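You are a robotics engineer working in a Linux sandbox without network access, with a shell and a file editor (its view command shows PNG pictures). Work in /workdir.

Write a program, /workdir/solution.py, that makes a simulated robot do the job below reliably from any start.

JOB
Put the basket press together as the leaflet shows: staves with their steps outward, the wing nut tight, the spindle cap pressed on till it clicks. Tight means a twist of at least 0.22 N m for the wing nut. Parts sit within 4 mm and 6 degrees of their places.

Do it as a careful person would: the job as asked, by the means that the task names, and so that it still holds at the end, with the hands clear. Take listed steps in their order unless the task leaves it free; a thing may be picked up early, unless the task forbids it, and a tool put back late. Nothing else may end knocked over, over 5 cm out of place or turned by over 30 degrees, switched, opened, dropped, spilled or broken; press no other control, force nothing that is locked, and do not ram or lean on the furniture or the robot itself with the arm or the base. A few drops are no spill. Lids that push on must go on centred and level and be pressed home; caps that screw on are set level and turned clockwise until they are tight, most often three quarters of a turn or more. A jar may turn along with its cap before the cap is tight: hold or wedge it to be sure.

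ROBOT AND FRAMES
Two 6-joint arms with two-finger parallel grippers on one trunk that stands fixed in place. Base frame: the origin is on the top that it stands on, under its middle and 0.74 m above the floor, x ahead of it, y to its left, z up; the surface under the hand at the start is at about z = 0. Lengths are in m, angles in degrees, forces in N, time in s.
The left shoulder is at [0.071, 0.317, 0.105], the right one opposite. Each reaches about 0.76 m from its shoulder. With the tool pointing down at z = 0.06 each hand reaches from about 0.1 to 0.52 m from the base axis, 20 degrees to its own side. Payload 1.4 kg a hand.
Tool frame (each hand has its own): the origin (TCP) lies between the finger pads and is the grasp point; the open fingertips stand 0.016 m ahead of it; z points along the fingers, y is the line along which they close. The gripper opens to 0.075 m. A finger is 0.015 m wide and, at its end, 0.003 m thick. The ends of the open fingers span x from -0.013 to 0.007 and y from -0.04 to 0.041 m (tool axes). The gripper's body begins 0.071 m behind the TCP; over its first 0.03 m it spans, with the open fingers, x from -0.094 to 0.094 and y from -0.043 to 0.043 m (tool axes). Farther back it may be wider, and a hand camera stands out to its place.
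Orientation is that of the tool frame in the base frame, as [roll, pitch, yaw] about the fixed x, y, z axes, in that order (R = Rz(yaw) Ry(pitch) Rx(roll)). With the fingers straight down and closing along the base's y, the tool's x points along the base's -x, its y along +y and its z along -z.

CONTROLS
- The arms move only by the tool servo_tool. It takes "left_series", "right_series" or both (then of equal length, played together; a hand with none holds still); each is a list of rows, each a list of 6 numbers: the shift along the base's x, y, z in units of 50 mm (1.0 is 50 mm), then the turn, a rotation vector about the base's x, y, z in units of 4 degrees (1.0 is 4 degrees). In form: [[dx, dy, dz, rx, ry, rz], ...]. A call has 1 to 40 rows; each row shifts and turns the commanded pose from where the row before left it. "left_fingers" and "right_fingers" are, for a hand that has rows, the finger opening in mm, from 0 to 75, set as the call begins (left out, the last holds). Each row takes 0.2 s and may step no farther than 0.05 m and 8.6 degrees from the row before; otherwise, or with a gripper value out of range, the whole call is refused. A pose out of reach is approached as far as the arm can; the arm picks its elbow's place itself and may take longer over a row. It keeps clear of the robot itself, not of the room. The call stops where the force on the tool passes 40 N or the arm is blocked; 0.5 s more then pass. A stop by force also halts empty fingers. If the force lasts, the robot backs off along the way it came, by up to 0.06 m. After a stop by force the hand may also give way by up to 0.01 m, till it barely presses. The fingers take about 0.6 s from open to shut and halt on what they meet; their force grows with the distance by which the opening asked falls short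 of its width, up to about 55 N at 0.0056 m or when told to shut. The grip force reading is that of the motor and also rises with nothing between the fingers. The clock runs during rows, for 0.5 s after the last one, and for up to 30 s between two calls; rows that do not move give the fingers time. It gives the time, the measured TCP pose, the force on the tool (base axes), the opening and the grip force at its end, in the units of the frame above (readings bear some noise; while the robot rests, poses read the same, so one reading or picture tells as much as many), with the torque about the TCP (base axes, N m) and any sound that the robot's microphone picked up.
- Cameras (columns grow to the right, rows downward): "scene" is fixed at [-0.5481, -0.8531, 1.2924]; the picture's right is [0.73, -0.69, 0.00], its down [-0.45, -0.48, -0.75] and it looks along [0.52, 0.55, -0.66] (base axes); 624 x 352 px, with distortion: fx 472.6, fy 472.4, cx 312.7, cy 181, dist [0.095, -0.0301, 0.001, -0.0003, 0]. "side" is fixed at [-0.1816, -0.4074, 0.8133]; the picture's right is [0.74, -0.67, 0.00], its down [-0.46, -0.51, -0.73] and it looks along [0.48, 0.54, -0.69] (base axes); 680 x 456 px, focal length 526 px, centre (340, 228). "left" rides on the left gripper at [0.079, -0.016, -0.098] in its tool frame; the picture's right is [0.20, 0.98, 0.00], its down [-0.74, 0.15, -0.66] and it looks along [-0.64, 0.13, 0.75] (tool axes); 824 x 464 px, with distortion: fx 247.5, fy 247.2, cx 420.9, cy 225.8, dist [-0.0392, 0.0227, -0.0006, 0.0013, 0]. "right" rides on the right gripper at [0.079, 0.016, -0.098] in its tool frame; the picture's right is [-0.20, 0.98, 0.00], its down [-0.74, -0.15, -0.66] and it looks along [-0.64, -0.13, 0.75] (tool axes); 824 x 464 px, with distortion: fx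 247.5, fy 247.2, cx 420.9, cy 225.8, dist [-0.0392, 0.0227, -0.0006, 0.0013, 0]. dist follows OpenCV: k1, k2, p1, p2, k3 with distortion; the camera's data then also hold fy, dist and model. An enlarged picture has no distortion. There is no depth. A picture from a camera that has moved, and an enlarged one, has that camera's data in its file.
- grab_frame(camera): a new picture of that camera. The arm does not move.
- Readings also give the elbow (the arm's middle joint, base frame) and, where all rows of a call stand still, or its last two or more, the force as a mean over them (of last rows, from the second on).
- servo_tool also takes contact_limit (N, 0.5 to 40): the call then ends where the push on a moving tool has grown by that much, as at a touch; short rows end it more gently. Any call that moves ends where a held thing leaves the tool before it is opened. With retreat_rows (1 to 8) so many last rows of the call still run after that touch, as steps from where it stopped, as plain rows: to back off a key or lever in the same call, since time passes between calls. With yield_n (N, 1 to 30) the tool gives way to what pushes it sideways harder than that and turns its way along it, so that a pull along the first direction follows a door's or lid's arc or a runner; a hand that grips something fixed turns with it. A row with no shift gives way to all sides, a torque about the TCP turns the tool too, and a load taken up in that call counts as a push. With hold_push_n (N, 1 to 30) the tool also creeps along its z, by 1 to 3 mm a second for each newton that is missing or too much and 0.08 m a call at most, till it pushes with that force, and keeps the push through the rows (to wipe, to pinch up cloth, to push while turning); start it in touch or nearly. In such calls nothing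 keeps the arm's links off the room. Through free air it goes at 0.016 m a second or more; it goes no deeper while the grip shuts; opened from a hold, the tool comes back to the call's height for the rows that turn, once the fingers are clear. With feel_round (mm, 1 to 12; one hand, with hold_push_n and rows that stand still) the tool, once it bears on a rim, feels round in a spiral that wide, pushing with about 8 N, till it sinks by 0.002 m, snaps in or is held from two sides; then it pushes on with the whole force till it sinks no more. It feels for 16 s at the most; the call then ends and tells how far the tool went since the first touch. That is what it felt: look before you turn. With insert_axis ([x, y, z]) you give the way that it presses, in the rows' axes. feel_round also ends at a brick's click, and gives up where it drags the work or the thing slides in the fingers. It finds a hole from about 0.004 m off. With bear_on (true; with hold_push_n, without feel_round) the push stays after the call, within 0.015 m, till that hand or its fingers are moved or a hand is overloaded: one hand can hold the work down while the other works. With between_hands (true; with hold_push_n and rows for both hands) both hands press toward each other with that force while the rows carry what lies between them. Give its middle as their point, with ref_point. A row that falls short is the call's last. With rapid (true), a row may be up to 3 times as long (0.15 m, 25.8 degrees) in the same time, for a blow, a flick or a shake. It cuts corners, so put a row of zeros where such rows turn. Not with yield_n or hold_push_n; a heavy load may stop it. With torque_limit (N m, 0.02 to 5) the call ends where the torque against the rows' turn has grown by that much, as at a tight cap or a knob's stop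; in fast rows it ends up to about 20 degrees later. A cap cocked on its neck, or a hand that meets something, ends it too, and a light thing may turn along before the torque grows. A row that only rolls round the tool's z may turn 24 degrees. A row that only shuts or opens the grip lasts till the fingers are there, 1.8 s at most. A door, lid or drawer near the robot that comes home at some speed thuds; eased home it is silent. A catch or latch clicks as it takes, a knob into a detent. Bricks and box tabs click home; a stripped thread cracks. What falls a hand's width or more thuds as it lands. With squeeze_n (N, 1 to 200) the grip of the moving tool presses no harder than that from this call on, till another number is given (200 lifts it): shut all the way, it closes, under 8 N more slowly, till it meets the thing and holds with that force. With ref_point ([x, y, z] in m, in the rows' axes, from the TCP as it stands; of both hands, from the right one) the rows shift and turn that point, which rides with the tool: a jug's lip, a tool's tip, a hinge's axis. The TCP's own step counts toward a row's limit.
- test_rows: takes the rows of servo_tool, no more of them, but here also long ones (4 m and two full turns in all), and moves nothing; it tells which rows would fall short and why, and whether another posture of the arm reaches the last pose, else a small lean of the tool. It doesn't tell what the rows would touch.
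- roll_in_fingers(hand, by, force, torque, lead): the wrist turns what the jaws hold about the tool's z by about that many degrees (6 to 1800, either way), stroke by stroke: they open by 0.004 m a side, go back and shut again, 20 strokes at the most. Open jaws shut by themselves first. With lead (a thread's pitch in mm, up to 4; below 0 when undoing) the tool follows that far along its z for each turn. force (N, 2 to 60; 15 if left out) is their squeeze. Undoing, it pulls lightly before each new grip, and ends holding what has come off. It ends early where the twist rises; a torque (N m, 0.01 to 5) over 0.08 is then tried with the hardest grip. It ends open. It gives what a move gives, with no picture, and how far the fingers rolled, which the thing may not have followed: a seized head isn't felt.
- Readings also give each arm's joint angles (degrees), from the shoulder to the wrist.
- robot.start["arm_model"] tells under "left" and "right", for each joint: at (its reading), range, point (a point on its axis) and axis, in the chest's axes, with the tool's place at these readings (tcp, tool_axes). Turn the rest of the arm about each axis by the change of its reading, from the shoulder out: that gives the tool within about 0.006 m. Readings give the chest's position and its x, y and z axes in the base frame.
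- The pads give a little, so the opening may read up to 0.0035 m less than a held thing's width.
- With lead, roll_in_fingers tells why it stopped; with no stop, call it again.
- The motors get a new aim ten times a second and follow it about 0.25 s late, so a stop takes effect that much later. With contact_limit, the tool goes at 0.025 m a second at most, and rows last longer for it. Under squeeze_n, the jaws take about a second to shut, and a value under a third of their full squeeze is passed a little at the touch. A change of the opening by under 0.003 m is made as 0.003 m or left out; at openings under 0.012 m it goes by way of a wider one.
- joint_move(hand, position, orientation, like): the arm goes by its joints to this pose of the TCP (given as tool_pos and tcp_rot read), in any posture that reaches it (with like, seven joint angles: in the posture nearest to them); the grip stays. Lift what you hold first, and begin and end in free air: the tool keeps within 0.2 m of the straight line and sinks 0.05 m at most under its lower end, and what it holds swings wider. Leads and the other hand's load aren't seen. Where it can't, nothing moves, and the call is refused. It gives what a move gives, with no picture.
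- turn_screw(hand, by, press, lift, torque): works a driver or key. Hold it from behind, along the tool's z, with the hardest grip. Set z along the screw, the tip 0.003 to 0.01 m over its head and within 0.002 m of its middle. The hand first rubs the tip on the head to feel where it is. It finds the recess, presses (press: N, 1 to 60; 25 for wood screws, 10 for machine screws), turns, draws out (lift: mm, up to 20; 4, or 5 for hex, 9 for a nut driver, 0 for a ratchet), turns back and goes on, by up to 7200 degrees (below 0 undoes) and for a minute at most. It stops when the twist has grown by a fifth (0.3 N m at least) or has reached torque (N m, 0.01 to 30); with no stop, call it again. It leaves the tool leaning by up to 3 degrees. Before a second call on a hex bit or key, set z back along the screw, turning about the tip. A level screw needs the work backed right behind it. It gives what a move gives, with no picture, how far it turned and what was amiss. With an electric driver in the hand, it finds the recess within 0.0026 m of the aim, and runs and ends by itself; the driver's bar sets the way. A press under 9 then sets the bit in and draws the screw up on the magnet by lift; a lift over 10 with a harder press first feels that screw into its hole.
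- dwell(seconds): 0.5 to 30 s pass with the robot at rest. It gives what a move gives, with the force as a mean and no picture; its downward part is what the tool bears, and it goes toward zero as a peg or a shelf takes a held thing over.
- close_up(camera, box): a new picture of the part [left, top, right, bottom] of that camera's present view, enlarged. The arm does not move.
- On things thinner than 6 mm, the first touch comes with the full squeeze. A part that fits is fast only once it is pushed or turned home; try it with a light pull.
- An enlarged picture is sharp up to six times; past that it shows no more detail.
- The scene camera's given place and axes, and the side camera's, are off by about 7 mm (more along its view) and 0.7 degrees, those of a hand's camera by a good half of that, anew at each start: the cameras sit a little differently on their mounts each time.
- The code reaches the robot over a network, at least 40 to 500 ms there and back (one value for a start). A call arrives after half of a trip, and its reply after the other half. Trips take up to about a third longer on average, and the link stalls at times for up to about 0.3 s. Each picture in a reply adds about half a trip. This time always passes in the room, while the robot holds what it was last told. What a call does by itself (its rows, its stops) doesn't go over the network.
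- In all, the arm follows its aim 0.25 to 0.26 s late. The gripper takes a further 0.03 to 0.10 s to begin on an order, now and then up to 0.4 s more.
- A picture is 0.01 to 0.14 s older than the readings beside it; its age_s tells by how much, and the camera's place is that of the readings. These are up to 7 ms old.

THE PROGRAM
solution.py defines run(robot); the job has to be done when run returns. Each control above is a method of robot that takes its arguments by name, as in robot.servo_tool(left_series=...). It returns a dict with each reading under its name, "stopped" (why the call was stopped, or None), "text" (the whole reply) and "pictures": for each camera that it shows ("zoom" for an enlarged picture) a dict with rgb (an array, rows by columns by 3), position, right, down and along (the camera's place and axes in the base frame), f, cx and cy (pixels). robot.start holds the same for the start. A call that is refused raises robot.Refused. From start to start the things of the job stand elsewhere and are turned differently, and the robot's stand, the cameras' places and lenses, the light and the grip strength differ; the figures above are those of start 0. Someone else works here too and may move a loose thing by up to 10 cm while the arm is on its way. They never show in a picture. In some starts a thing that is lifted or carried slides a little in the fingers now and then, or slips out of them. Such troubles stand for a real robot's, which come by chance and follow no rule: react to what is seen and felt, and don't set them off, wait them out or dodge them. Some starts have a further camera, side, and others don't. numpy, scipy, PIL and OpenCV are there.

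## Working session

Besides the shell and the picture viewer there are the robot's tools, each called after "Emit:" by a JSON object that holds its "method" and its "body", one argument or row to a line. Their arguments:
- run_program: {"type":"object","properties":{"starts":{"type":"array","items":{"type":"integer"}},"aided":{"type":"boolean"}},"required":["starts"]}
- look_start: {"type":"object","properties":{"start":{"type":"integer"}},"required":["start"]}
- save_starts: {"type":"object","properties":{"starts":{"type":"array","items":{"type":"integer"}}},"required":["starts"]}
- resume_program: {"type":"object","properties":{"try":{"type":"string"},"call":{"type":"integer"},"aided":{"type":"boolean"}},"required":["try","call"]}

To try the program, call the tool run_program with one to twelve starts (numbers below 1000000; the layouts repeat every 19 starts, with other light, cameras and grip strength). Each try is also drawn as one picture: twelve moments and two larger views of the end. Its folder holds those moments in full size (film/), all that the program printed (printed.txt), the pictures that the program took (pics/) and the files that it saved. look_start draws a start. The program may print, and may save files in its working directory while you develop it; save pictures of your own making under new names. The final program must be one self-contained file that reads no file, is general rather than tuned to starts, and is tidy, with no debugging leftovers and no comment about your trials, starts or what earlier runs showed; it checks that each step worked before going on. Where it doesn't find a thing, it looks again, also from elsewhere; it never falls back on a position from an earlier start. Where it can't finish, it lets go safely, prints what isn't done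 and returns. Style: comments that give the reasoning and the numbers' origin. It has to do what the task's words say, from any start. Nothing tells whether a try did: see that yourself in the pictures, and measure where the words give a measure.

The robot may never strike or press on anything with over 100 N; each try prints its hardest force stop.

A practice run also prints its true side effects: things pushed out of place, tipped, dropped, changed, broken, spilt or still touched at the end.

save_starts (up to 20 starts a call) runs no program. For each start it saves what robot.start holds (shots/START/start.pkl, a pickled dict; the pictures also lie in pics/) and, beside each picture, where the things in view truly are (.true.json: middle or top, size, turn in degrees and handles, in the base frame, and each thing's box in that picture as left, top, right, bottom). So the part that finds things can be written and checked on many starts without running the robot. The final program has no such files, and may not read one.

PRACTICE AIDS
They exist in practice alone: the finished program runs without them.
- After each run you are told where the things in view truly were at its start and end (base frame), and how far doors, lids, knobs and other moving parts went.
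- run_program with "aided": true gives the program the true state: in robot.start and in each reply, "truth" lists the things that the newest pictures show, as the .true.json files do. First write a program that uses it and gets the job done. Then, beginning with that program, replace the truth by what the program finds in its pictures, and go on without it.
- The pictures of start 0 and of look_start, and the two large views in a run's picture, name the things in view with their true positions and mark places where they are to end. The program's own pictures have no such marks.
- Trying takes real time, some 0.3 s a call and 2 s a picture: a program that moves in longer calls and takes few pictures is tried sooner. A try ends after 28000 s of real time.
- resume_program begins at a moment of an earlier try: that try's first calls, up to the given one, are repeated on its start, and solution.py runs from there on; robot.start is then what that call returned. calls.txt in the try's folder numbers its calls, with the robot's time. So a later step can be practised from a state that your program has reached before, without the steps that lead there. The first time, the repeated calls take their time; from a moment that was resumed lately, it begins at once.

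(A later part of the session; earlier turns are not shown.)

View /workdir/pics/m.png

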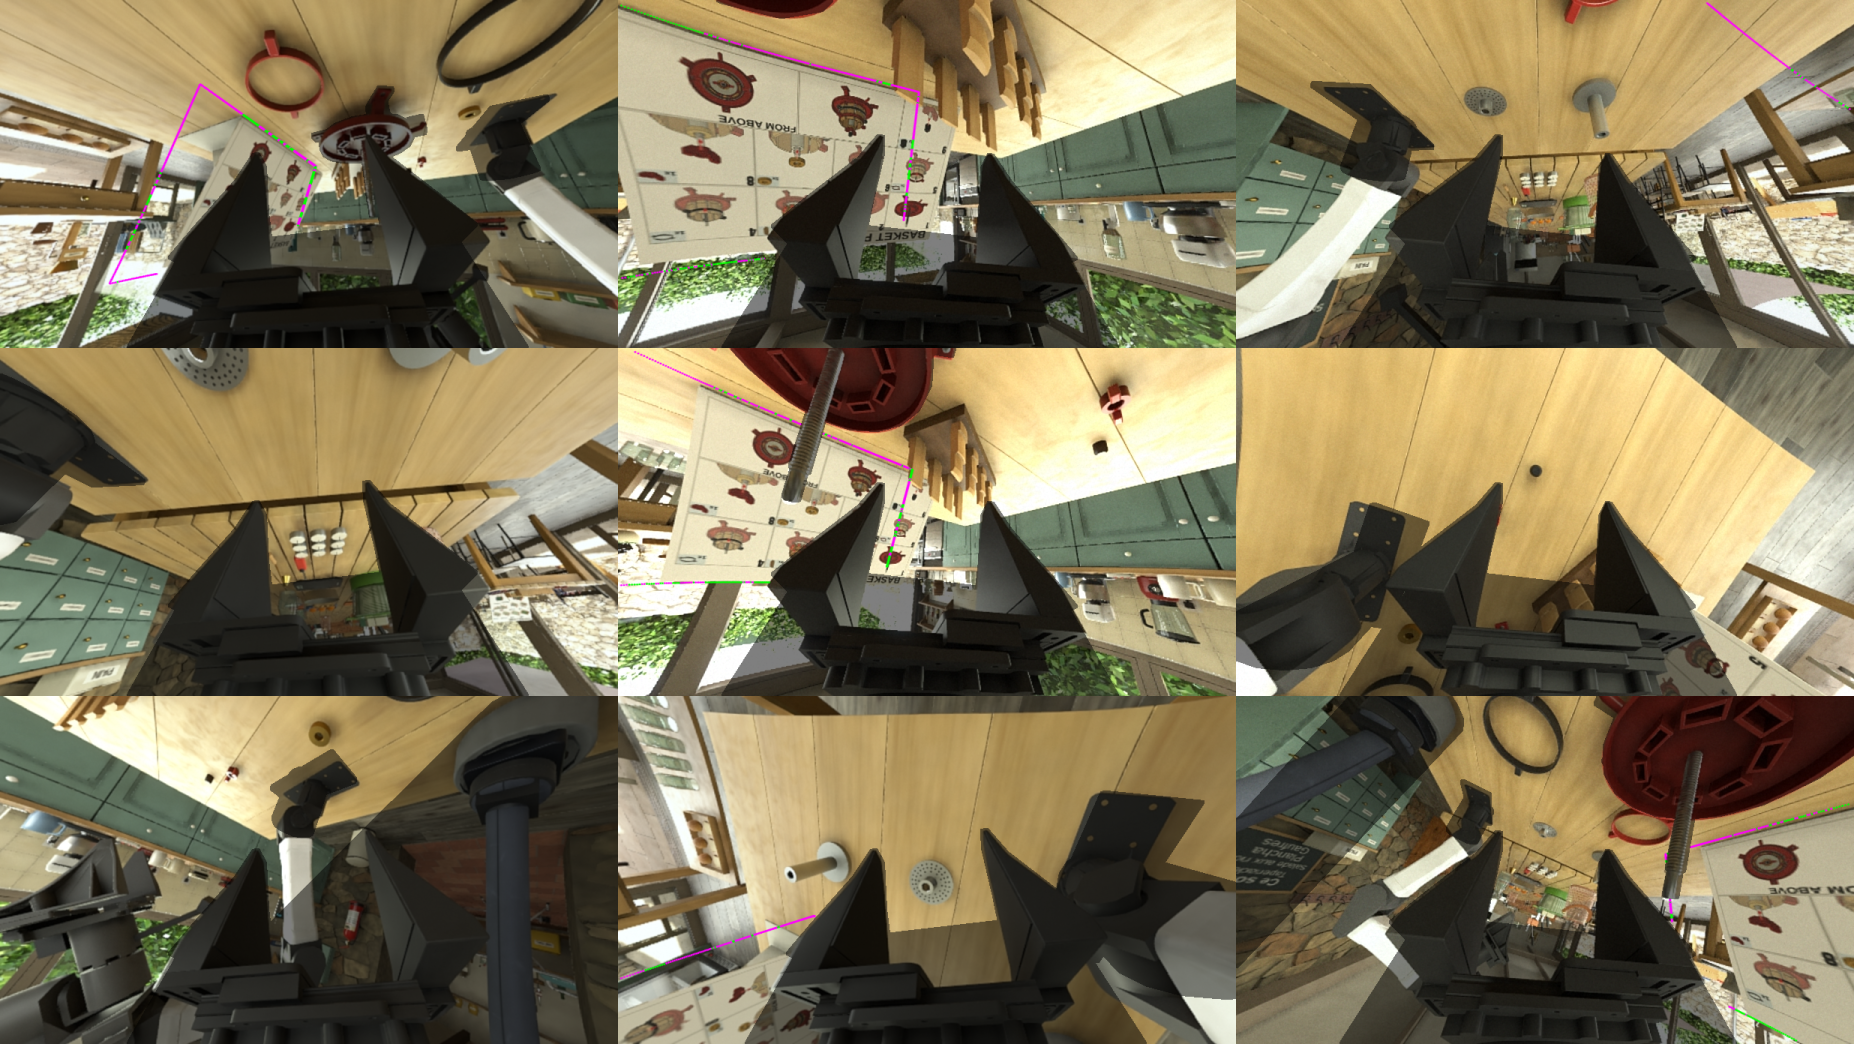

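```bash
cd /workdir; wc -l src/* dev/*.py; cat src/0_head.py src/a_geo.py
```

```text
    21 src/0_head.py
   472 src/a_geo.py
   173 src/b_parts.py
   286 src/c_arm.py
   145 src/d_scene.py
   144 src/e_find.py
  1241 dev/core.py
    50 dev/dbg.py
    20 dev/e1.py
    15 dev/e2.py
    20 dev/e3.py
    35 dev/e4.py
    25 dev/e5.py
    14 dev/e6.py
    14 dev/e7.py
    25 dev/e8.py
    15 dev/f1.py
    32 dev/f2.py
    29 dev/f3.py
    10 dev/f4.py
    28 dev/f5.py
    18 dev/f6.py
    26 dev/g1.py
    42 dev/g2.py
   418 dev/geo.py
    18 dev/kin0.py
    88 dev/lib0.py
    21 dev/m1.py
    18 dev/m2.py
    14 dev/mont.py
    24 dev/off.py
    59 dev/shapes.py
    11 dev/t1.py
    11 dev/t2.py
    34 dev/t3.py
    12 dev/t4.py
   103 dev/tools.py
    15 dev/ws.py
  3746 total
"""Puts the basket press together with two arms and their hand cameras."""

import math

import cv2
import numpy as np
from scipy.optimize import least_squares
from scipy.sparse.csgraph import shortest_path
from scipy.spatial import ConvexHull
from scipy.spatial.distance import cdist
from scipy.spatial.transform import Rotation

MM = 0.001
DEG = math.pi / 180
UP = np.array([0.0, 0.0, 1.0])


class Trouble(Exception):
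    """A step did not work; the text says what was seen or felt."""


# ---------------------------------------------------------------------------
# Rigid motions. A pose is a 4 x 4 matrix; lengths are in metres.
# ---------------------------------------------------------------------------

def turn(vector):
    return cv2.Rodrigues(np.asarray(vector, float))[0]


def turn_vector(R):
    return Rotation.from_matrix(R[:3, :3]).as_rotvec()


def pose(R=None, p=(0, 0, 0)):
    T = np.eye(4)
    if R is not None:
        T[:3, :3] = R
    T[:3, 3] = p
    return T


def shift(x=0.0, y=0.0, z=0.0):
    return pose(None, (x, y, z))


def rot_x(degrees):
    return pose(turn([degrees * DEG, 0, 0]))


def rot_y(degrees):
    return pose(turn([0, degrees * DEG, 0]))


def rot_z(degrees):
    return pose(turn([0, 0, degrees * DEG]))


def inverse(T):
    return pose(T[:3, :3].T, -T[:3, :3].T @ T[:3, 3])


def apply(T, points):
    return np.asarray(points, float) @ T[:3, :3].T + T[:3, 3]


def unit(v):
    v = np.asarray(v, float)
    return v / (np.linalg.norm(v, axis=-1, keepdims=True) + 1e-12)


def yaw_of(T):
    return math.atan2(T[1, 0] - T[0, 1], T[0, 0] + T[1, 1]) / DEG


def tilt_of(T):
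    return math.acos(np.clip(T[2, 2], -1, 1)) / DEG


def wrap(degrees, period=360.0):
    return (degrees + period / 2) % period - period / 2


def blend(A, B, t):
    """The pose a share t of the straight way from A to B."""
    R = turn(t * turn_vector(B[:3, :3] @ A[:3, :3].T)) @ A[:3, :3]
    return pose(R, A[:3, 3] + t * (B[:3, 3] - A[:3, 3]))


def gap(A, B):
    """Shift and turn, in the outer axes, that take pose A to pose B."""
    return np.r_[B[:3, 3] - A[:3, 3], turn_vector(B[:3, :3] @ A[:3, :3].T)]


def moved(T, step):
    """Pose T after a shift and a turn about its own origin, in the outer axes."""
    return pose(turn(step[3:]) @ T[:3, :3], T[:3, 3] + step[:3])


# ---------------------------------------------------------------------------
# Shapes: the edges a camera can see, and the solids that hide edges.
# ---------------------------------------------------------------------------

def sample_count(length):
    return max(2, int(round(length / (1.5 * MM))))


class Shape:
    """A rigid thing in its own frame. Its builders take millimetres."""

    def __init__(self):
        self.points = np.zeros((0, 3))
        self.tangents = np.zeros((0, 3))
        self.cones = []     # (r0, z0, r1, z1) about z: outlines depend on the eye
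        self.hulls = []     # convex solids, as rows [normal, offset]
        self.tubes = []     # (inner r, outer r, z0, z1) about z
        self.blocks = []    # corners around each of these solids

    def _edges(self, points, tangents):
        self.points = np.vstack([self.points, points])
        self.tangents = np.vstack([self.tangents, unit(tangents)])

    def lines(self, corners, closed=False):
        corners = np.asarray(corners, float) * MM
        for a, b in zip(corners, np.roll(corners, -1, 0) if closed else corners[1:]):
            n = sample_count(np.linalg.norm(b - a))
            t = (np.arange(n)[:, None] + 0.5) / n
            self._edges(a + t * (b - a), np.tile(b - a, (n, 1)))

    def arc(self, r, z, centre=(0, 0), span=math.pi):
        n = sample_count(2 * span * r * MM)
        a = span * ((np.arange(n) + 0.5) * 2 / n - 1)
        self._edges(np.c_[centre[0] + r * np.cos(a), centre[1] + r * np.sin(a), 0 * a + z] * MM,
                    np.c_[-np.sin(a), np.cos(a), 0 * a])

    def lathe(self, profile):
        """Rims and outlines of a turned surface, given as (r, z) pairs."""
        for r, z in profile:
            self.arc(r, z)
        for a, b in zip(profile, profile[1:]):
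            if abs(b[1] - a[1]) > 2:
                self.cones.append(np.r_[a, b] * MM)

    def tube(self, inner, outer, z0, z1):
        self.tubes.append(np.array([inner, outer, z0, z1]) * MM)
        self.blocks.append(np.array([(outer * math.cos(a), outer * math.sin(a), z) for z in (z0, z1)
                                     for a in np.arange(16) * math.pi / 8]) * MM)

    def solid(self, corners):
        corners = np.asarray(corners, float) * MM
        self.hulls.append(np.unique(ConvexHull(corners).equations.round(7), axis=0))
        self.blocks.append(corners)

    def prism(self, near, far, edges=True):
        """A convex solid between two matching outlines."""
        self.solid(np.vstack([near, far]))
        if edges:
            self.lines(near, True)
            self.lines(far, True)
            for a, b in zip(near, far):
                self.lines([a, b])

    def box(self, x, y, z, edges=True):
        ring = [(x[0], y[0]), (x[1], y[0]), (x[1], y[1]), (x[0], y[1])]
        self.prism([(*c, z[0]) for c in ring], [(*c, z[1]) for c in ring], edges)

    def add(self, other, T):
        """Take in the straight edges and convex solids of another shape."""
        self._edges(apply(T, other.points), other.tangents @ T[:3, :3].T)
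        self.hulls += [h @ inverse(T) for h in other.hulls]
        self.blocks += [apply(T, block) for block in other.blocks]

    def edges_from(self, eye):
        """Points and tangents of all edges and outlines, for an eye at this place."""
        points, tangents = [self.points], [self.tangents]
        reach, bearing = math.hypot(eye[0], eye[1]), math.atan2(eye[1], eye[0])
        for r0, z0, r1, z1 in self.cones:
            cosine = (r0 + (r1 - r0) / (z1 - z0) * (eye[2] - z0)) / max(reach, 1e-6)
            n = sample_count(abs(z1 - z0))
            t = (np.arange(n)[:, None] + 0.5) / n
            for side in (-1, 1) if abs(cosine) < 1 else ():
                a = bearing + side * math.acos(cosine)
                low = np.array([r0 * math.cos(a), r0 * math.sin(a), z0])
                high = np.array([r1 * math.cos(a), r1 * math.sin(a), z1])
                points.append(low + t * (high - low))
                tangents.append(np.tile(unit(high - low), (n, 1)))
        return np.vstack(points), np.vstack(tangents)

    def hides(self, eye, points, skin=0.08 * MM):
        """Which points lie behind a solid of this shape, shrunk by skin."""
        hidden = np.zeros(len(points), bool)
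        rays = eye - points
        with np.errstate(divide="ignore", invalid="ignore"):
            for hull in self.hulls:
                out = points @ hull[:, :3].T + hull[:, 3] + skin
                rate = rays @ hull[:, :3].T
                t = -out / rate
                enter = np.where(rate < 0, t, 0).max(1)
                leave = np.where(rate >= 0, t, 1).min(1)
                hidden |= np.maximum(enter, 0) < np.minimum(leave, 1)
            a = (rays[:, :2] ** 2).sum(1) + 1e-12
            b = (rays[:, :2] * points[:, :2]).sum(1) / a
            c = (points[:, :2] ** 2).sum(1)
            for inner, outer, z0, z1 in self.tubes:
                ta = (z0 + skin - points[:, 2]) / rays[:, 2]
                tb = (z1 - skin - points[:, 2]) / rays[:, 2]
                half = np.sqrt(b * b - (c - (outer - skin) ** 2) / a)
                enter = np.maximum(np.maximum(np.minimum(ta, tb), -b - half), 0)
                leave = np.minimum(np.minimum(np.maximum(ta, tb), -b + half), 1)
                half = np.sqrt(b * b - (c - (inner + skin) ** 2) / a)
                in_bore = (inner > 0) & (enter >= -b - half) & (leave <= -b + half)
                hidden |= (enter < leave) & ~in_bore
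        return hidden

    def distance(self, points):
        """How far points are from the solids; never more than the truth, below 0 inside."""
        least = np.full(len(points), np.inf)
        for hull in self.hulls:
            least = np.minimum(least, (points @ hull[:, :3].T + hull[:, 3]).max(1))
        r, z = np.hypot(points[:, 0], points[:, 1]), points[:, 2]
        for inner, outer, z0, z1 in self.tubes:
            across = np.maximum(inner - r if inner else -1, r - outer)
            along = np.maximum(z0 - z, z - z1)
            least = np.minimum(least, np.where(np.minimum(across, along) > 0,
                                               np.hypot(across, along), np.maximum(across, along)))
        return least


# ---------------------------------------------------------------------------
# Fitting shapes to the edges in pictures.
# ---------------------------------------------------------------------------

class Link:
    """A pose that a fit may change, with how well it is known beforehand.

    The spread is (x, y, z in mm, then turns about x, y, z in degrees) in the
    link's own axes. A link without a spread stays as it is.
    """

    def __init__(self, T, spread=None):
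        self.T = T.copy()
        self.prior = T.copy()
        self.weight = None
        if spread is not None:
            self.weight = np.diag((np.array(spread) * ([MM] * 3 + [DEG] * 3)) ** -2.0)

    def offset(self):
        D = inverse(self.prior) @ self.T
        return np.r_[D[:3, 3], turn_vector(D)]


def chain_pose(chain):
    T = np.eye(4)
    for link in chain:
        T = T @ link.T
    return T


class Item:
    """A shape placed by a chain of links. One that is not fitted only hides others."""

    def __init__(self, shape, *chain, fitted=True, margin=0.0):
        self.shape, self.chain, self.fitted, self.margin = shape, chain, fitted, margin


class View:
    """A picture, the chain of links that places its camera, and what it shows."""

    def __init__(self, picture, chain, items=()):
        self.picture, self.chain, self.items = picture, chain, list(items)
        self.size = np.array(picture["rgb"].shape[1::-1])
        self.f = picture["f"]
        # On a log scale a dark edge in the shade counts as much as a lit one.
        self.image = np.log(cv2.GaussianBlur(picture["rgb"].astype(np.float32), (0, 0), 0.8) + 25)

    def pixels(self, local):
        """Pixels of points given in the camera's axes."""
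        p = self.picture
        depth = np.maximum(local[:, 2], 1e-3)
        x, y = np.clip(local[:, 0] / depth, -3, 3), np.clip(local[:, 1] / depth, -3, 3)
        if "dist" in p:
            k1, k2, p1, p2, k3 = p["dist"]
            r2 = x * x + y * y
            g = np.maximum(1 + r2 * (k1 + r2 * (k2 + r2 * k3)), 0.7)
            x, y = (x * g + 2 * p1 * x * y + p2 * (r2 + 2 * x * x),
                    y * g + 2 * p2 * x * y + p1 * (r2 + 2 * y * y))
        # Arrays count from the first pixel's middle, the camera data from its corner.
        return np.c_[p["cx"] + p["f"] * x, p["cy"] + p.get("fy", p["f"]) * y] - 0.5

    def project(self, points):
        return self.pixels(apply(inverse(chain_pose(self.chain)), np.atleast_2d(points)))

    def scale(self, point):
        """Pixels to the millimetre at this point."""
        return self.f * MM / apply(inverse(chain_pose(self.chain)), point)[2]

    def traces(self):
        """For each fitted item, the stretches of its edges that this picture shows."""
        camera = chain_pose(self.chain)
        placed = [(item, chain_pose(item.chain)) for item in self.items]
        found = []
        for item, T in placed:
            if not item.fitted:
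                continue
            points, tangents = item.shape.edges_from(apply(inverse(T), camera[:3, 3]))
            to_camera = inverse(camera) @ T
            local = apply(to_camera, points)
            at = self.pixels(local)
            along = self.pixels(local + 1.5 * MM * tangents @ to_camera[:3, :3].T) - at
            length = np.linalg.norm(along, axis=1)
            # Edges seen end on have no direction in the picture.
            keep = (local[:, 2] > 0.02) & (length > 0.35 * MM * self.f / local[:, 2])
            keep &= ((at > 3) & (at < self.size - 4)).all(1)
            index = np.flatnonzero(keep)
            for other, U in placed:
                if len(index):
                    skin = 0.08 * MM if other is item else 0.08 * MM - other.margin
                    inside = inverse(U)
                    index = index[~other.shape.hides(apply(inside, camera[:3, 3]),
                                                     apply(inside @ T, points[index]), skin)]
            if len(index):
                found.append(Trace(self, item, points[index], at[index], along[index]))
        return found


class Trace:
    """Sample points on one item's edges in one view, with the picture's edges near them."""

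    def __init__(self, view, item, points, at, along):
        self.view, self.item, self.points, self.at = view, item, points, at
        self.length = np.linalg.norm(along, axis=1)
        self.along = unit(along)
        self.normal = self.along[:, ::-1] * [-1, 1]

    def search(self, radius):
        """Find the edges within radius pixels across each sample."""
        steps = np.arange(-radius - 2, radius + 3, dtype=np.float32)
        line = self.at[:, None] + steps[None, :, None] * self.normal[:, None]
        profile = 0
        for t in (-2, -1, 0, 1, 2):
            grid = line + (t * np.clip(self.length / 4, 0.5, 1.5))[:, None, None] * self.along[:, None]
            profile = profile + cv2.remap(self.view.image, grid.astype(np.float32), None,
                                          cv2.INTER_LINEAR, borderMode=cv2.BORDER_REPLICATE)
        slope = np.sqrt((((profile[:, 2:] - profile[:, :-2]) / 10) ** 2).mean(2))
        before, here, after = slope[:, :-2], slope[:, 1:-1], slope[:, 2:]
        peak = (here > before) & (here >= after)
        # Grain gives slopes up to about 0.008 a pixel; from 0.04 on an edge is plain.
        over = np.maximum(here - 0.008, 0)
        strength = np.where(peak, over / (over + 0.03), 0)
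        place = steps[2:-2] + 0.5 * (before - after) / np.minimum(before - 2 * here + after, -1e-9)
        best = np.argsort(-strength, axis=1)[:, :6]
        self.strength = np.take_along_axis(strength, best, 1)
        self.place = np.take_along_axis(np.where(peak, place, 0), best, 1)

    def match(self, sigma):
        """Each sample's distance to its likely edge (pixels) and the trust in it."""
        camera = chain_pose(self.view.chain)
        self.world = apply(chain_pose(self.item.chain), self.points)
        self.local = apply(inverse(camera), self.world)
        now = ((self.view.pixels(self.local) - self.at) * self.normal).sum(1)
        away = self.place - now[:, None]
        share = self.strength * np.exp(-0.5 * (away / sigma) ** 2)
        total = share.sum(1)
        self.support = share.max(1)
        return (share * away).sum(1) / (total + 1e-9), total / (total + 0.15)

    def gradient(self):
        """Pixels across each edge for a metre's move of its point, in the outer axes."""
        x, y, z = self.local.T
        g = np.c_[self.normal, -(self.normal[:, 0] * x + self.normal[:, 1] * y) / z]
        return (g * (self.view.f / z)[:, None]) @ chain_pose(self.view.chain)[:3, :3].T

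    def rows(self, slots):
        """The same for the steps of all free links."""
        g = self.gradient()
        J = np.zeros((len(g), 6 * len(slots)))
        for chain, sign in ((self.item.chain, 1), (self.view.chain, -1)):
            T = np.eye(4)
            for link in chain:
                T = T @ link.T
                if link in slots:
                    k = 6 * slots[link]
                    J[:, k:k + 3] += sign * g @ T[:3, :3]
                    J[:, k + 3:k + 6] += sign * np.cross(self.world - T[:3, 3], g) @ T[:3, :3]
        return J

    def scale(self):
        """Pixels to the millimetre."""
        depth = np.median(apply(inverse(chain_pose(self.view.chain)) @ chain_pose(self.item.chain),
                                self.points)[:, 2])
        return self.view.f * MM / depth


class Fit:
    """Moves the free links until the shapes' edges lie on the pictures' edges.

    The search narrows through the given widths (mm on the thing itself).
    """

    def __init__(self, views, widths=(2.0, 1.0, 0.5, 0.25)):
        self.slots = {}
        for view in views:
            for link in [*view.chain, *(k for item in view.items for k in item.chain)]:
                if link.weight is not None:
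                    self.slots.setdefault(link, len(self.slots))
        for width in widths:
            self.traces = [trace for view in views for trace in view.traces()]
            for trace in self.traces:
                trace.px_per_mm = trace.scale()
                trace.sigma = float(np.clip(width * trace.px_per_mm, 0.6, 20))
                trace.search(int(3 * trace.sigma + 2))
            for _ in range(4 if self.slots else 0):
                self.step()
        for trace in self.traces:
            trace.match(max(0.8, 0.3 * trace.px_per_mm))

    def step(self):
        n = 6 * len(self.slots)
        H, b = np.zeros((n, n)), np.zeros(n)
        for link, k in self.slots.items():
            H[6 * k:6 * k + 6, 6 * k:6 * k + 6] = link.weight
            b[6 * k:6 * k + 6] = -link.weight @ link.offset()
        for trace in self.traces:
            away, trust = trace.match(trace.sigma)
            # Neighbouring samples share their errors: some 20 pixels make one measurement.
            w = trust * np.minimum(trace.length, 5) / 20 / trace.sigma ** 2
            J = trace.rows(self.slots)
            H += J.T @ (J * w[:, None])
            b += J.T @ (w * away)
        self.covariance = np.linalg.inv(H)
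        change = self.covariance @ b
        for link, k in self.slots.items():
            link.T = link.T @ pose(turn(change[6 * k + 3:6 * k + 6]), change[6 * k:6 * k + 3])

    def seen(self, *items):
        """Millimetres of edge in view, of these items or of all."""
        return 1.5 * sum(len(t.points) for t in self.traces if not items or t.item in items)

    def score(self, *items):
        """How well edges in view lie on picture edges: 0 not at all, near 1 everywhere."""
        support = [t.support for t in self.traces if not items or t.item in items]
        return float(np.concatenate(support).mean()) if support else 0.0

    def spread(self, link):
        k = 6 * self.slots[link]
        return np.sqrt(np.diag(self.covariance)[k:k + 6]) / ([MM] * 3 + [DEG] * 3)


def best_fit(views, link, starts, widths, *items):
    """Fit from several starting poses of one link, and keep the best."""
    links = {k for view in views for k in [*view.chain, *(k for item in view.items for k in item.chain)]}
    before, best = {k: k.T for k in links}, None
    for start in starts:
        for k in links:
            k.T = before[k]
        link.T = start
        fit = Fit(views, widths)
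        if best is None or fit.score(*items) > best.score(*items):
            best, after = fit, {k: k.T for k in links}
    for k in links:
        k.T = after[k]
    return best


def edge_maps(view, blur):
    """How much of an edge there is at each pixel, for eight directions of its normal."""
    gx, gy = (cv2.Sobel(view.image, cv2.CV_32F, *order) / 8 for order in ((1, 0), (0, 1)))
    maps = []
    for angle in np.arange(8) * math.pi / 8:
        c, s = math.cos(angle), math.sin(angle)
        across, along = (np.sqrt((g ** 2).mean(2)) for g in (gx * c + gy * s, gy * c - gx * s))
        over = np.maximum(across - 2 * along - 0.005, 0)
        maps.append(cv2.GaussianBlur(cv2.dilate(over / (over + 0.03), np.ones((2, 2))), (0, 0), blur))
    return np.array(maps)


def sweep(view, maps, shape, T, offsets, free):
    """How well a shape's edges meet the picture's, at pose T shifted by each offset.

    Only pixels that are marked free count; a place where most edges are not, scores 0.
    """
    camera = chain_pose(view.chain)
    eye = apply(inverse(T), camera[:3, 3])
    points, tangents = shape.edges_from(eye)
    pick = np.random.default_rng(0).permutation(len(points))[:400]
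    pick = pick[~shape.hides(eye, points[pick])][:140]
    local = apply(inverse(camera) @ T, points[pick])
    along = view.pixels(local + MM * tangents[pick] @ (inverse(camera) @ T)[:3, :3].T) - view.pixels(local)
    direction = np.round(np.arctan2(along[:, 0], -along[:, 1]) * 8 / math.pi).astype(int) % 8
    shifted = (local + (offsets @ camera[:3, :3])[:, None]).astype(np.float32)
    at = np.round(view.pixels(shifted.reshape(-1, 3))).reshape(len(offsets), -1, 2)
    u, v = np.clip(at, 0, view.size - 1).astype(int).transpose(2, 0, 1)
    counts = free[v, u] & (u == at[..., 0]) & (v == at[..., 1])
    return (maps[direction, v, u] * counts).sum(1) / np.maximum(counts.sum(1), 0.7 * len(pick))
```

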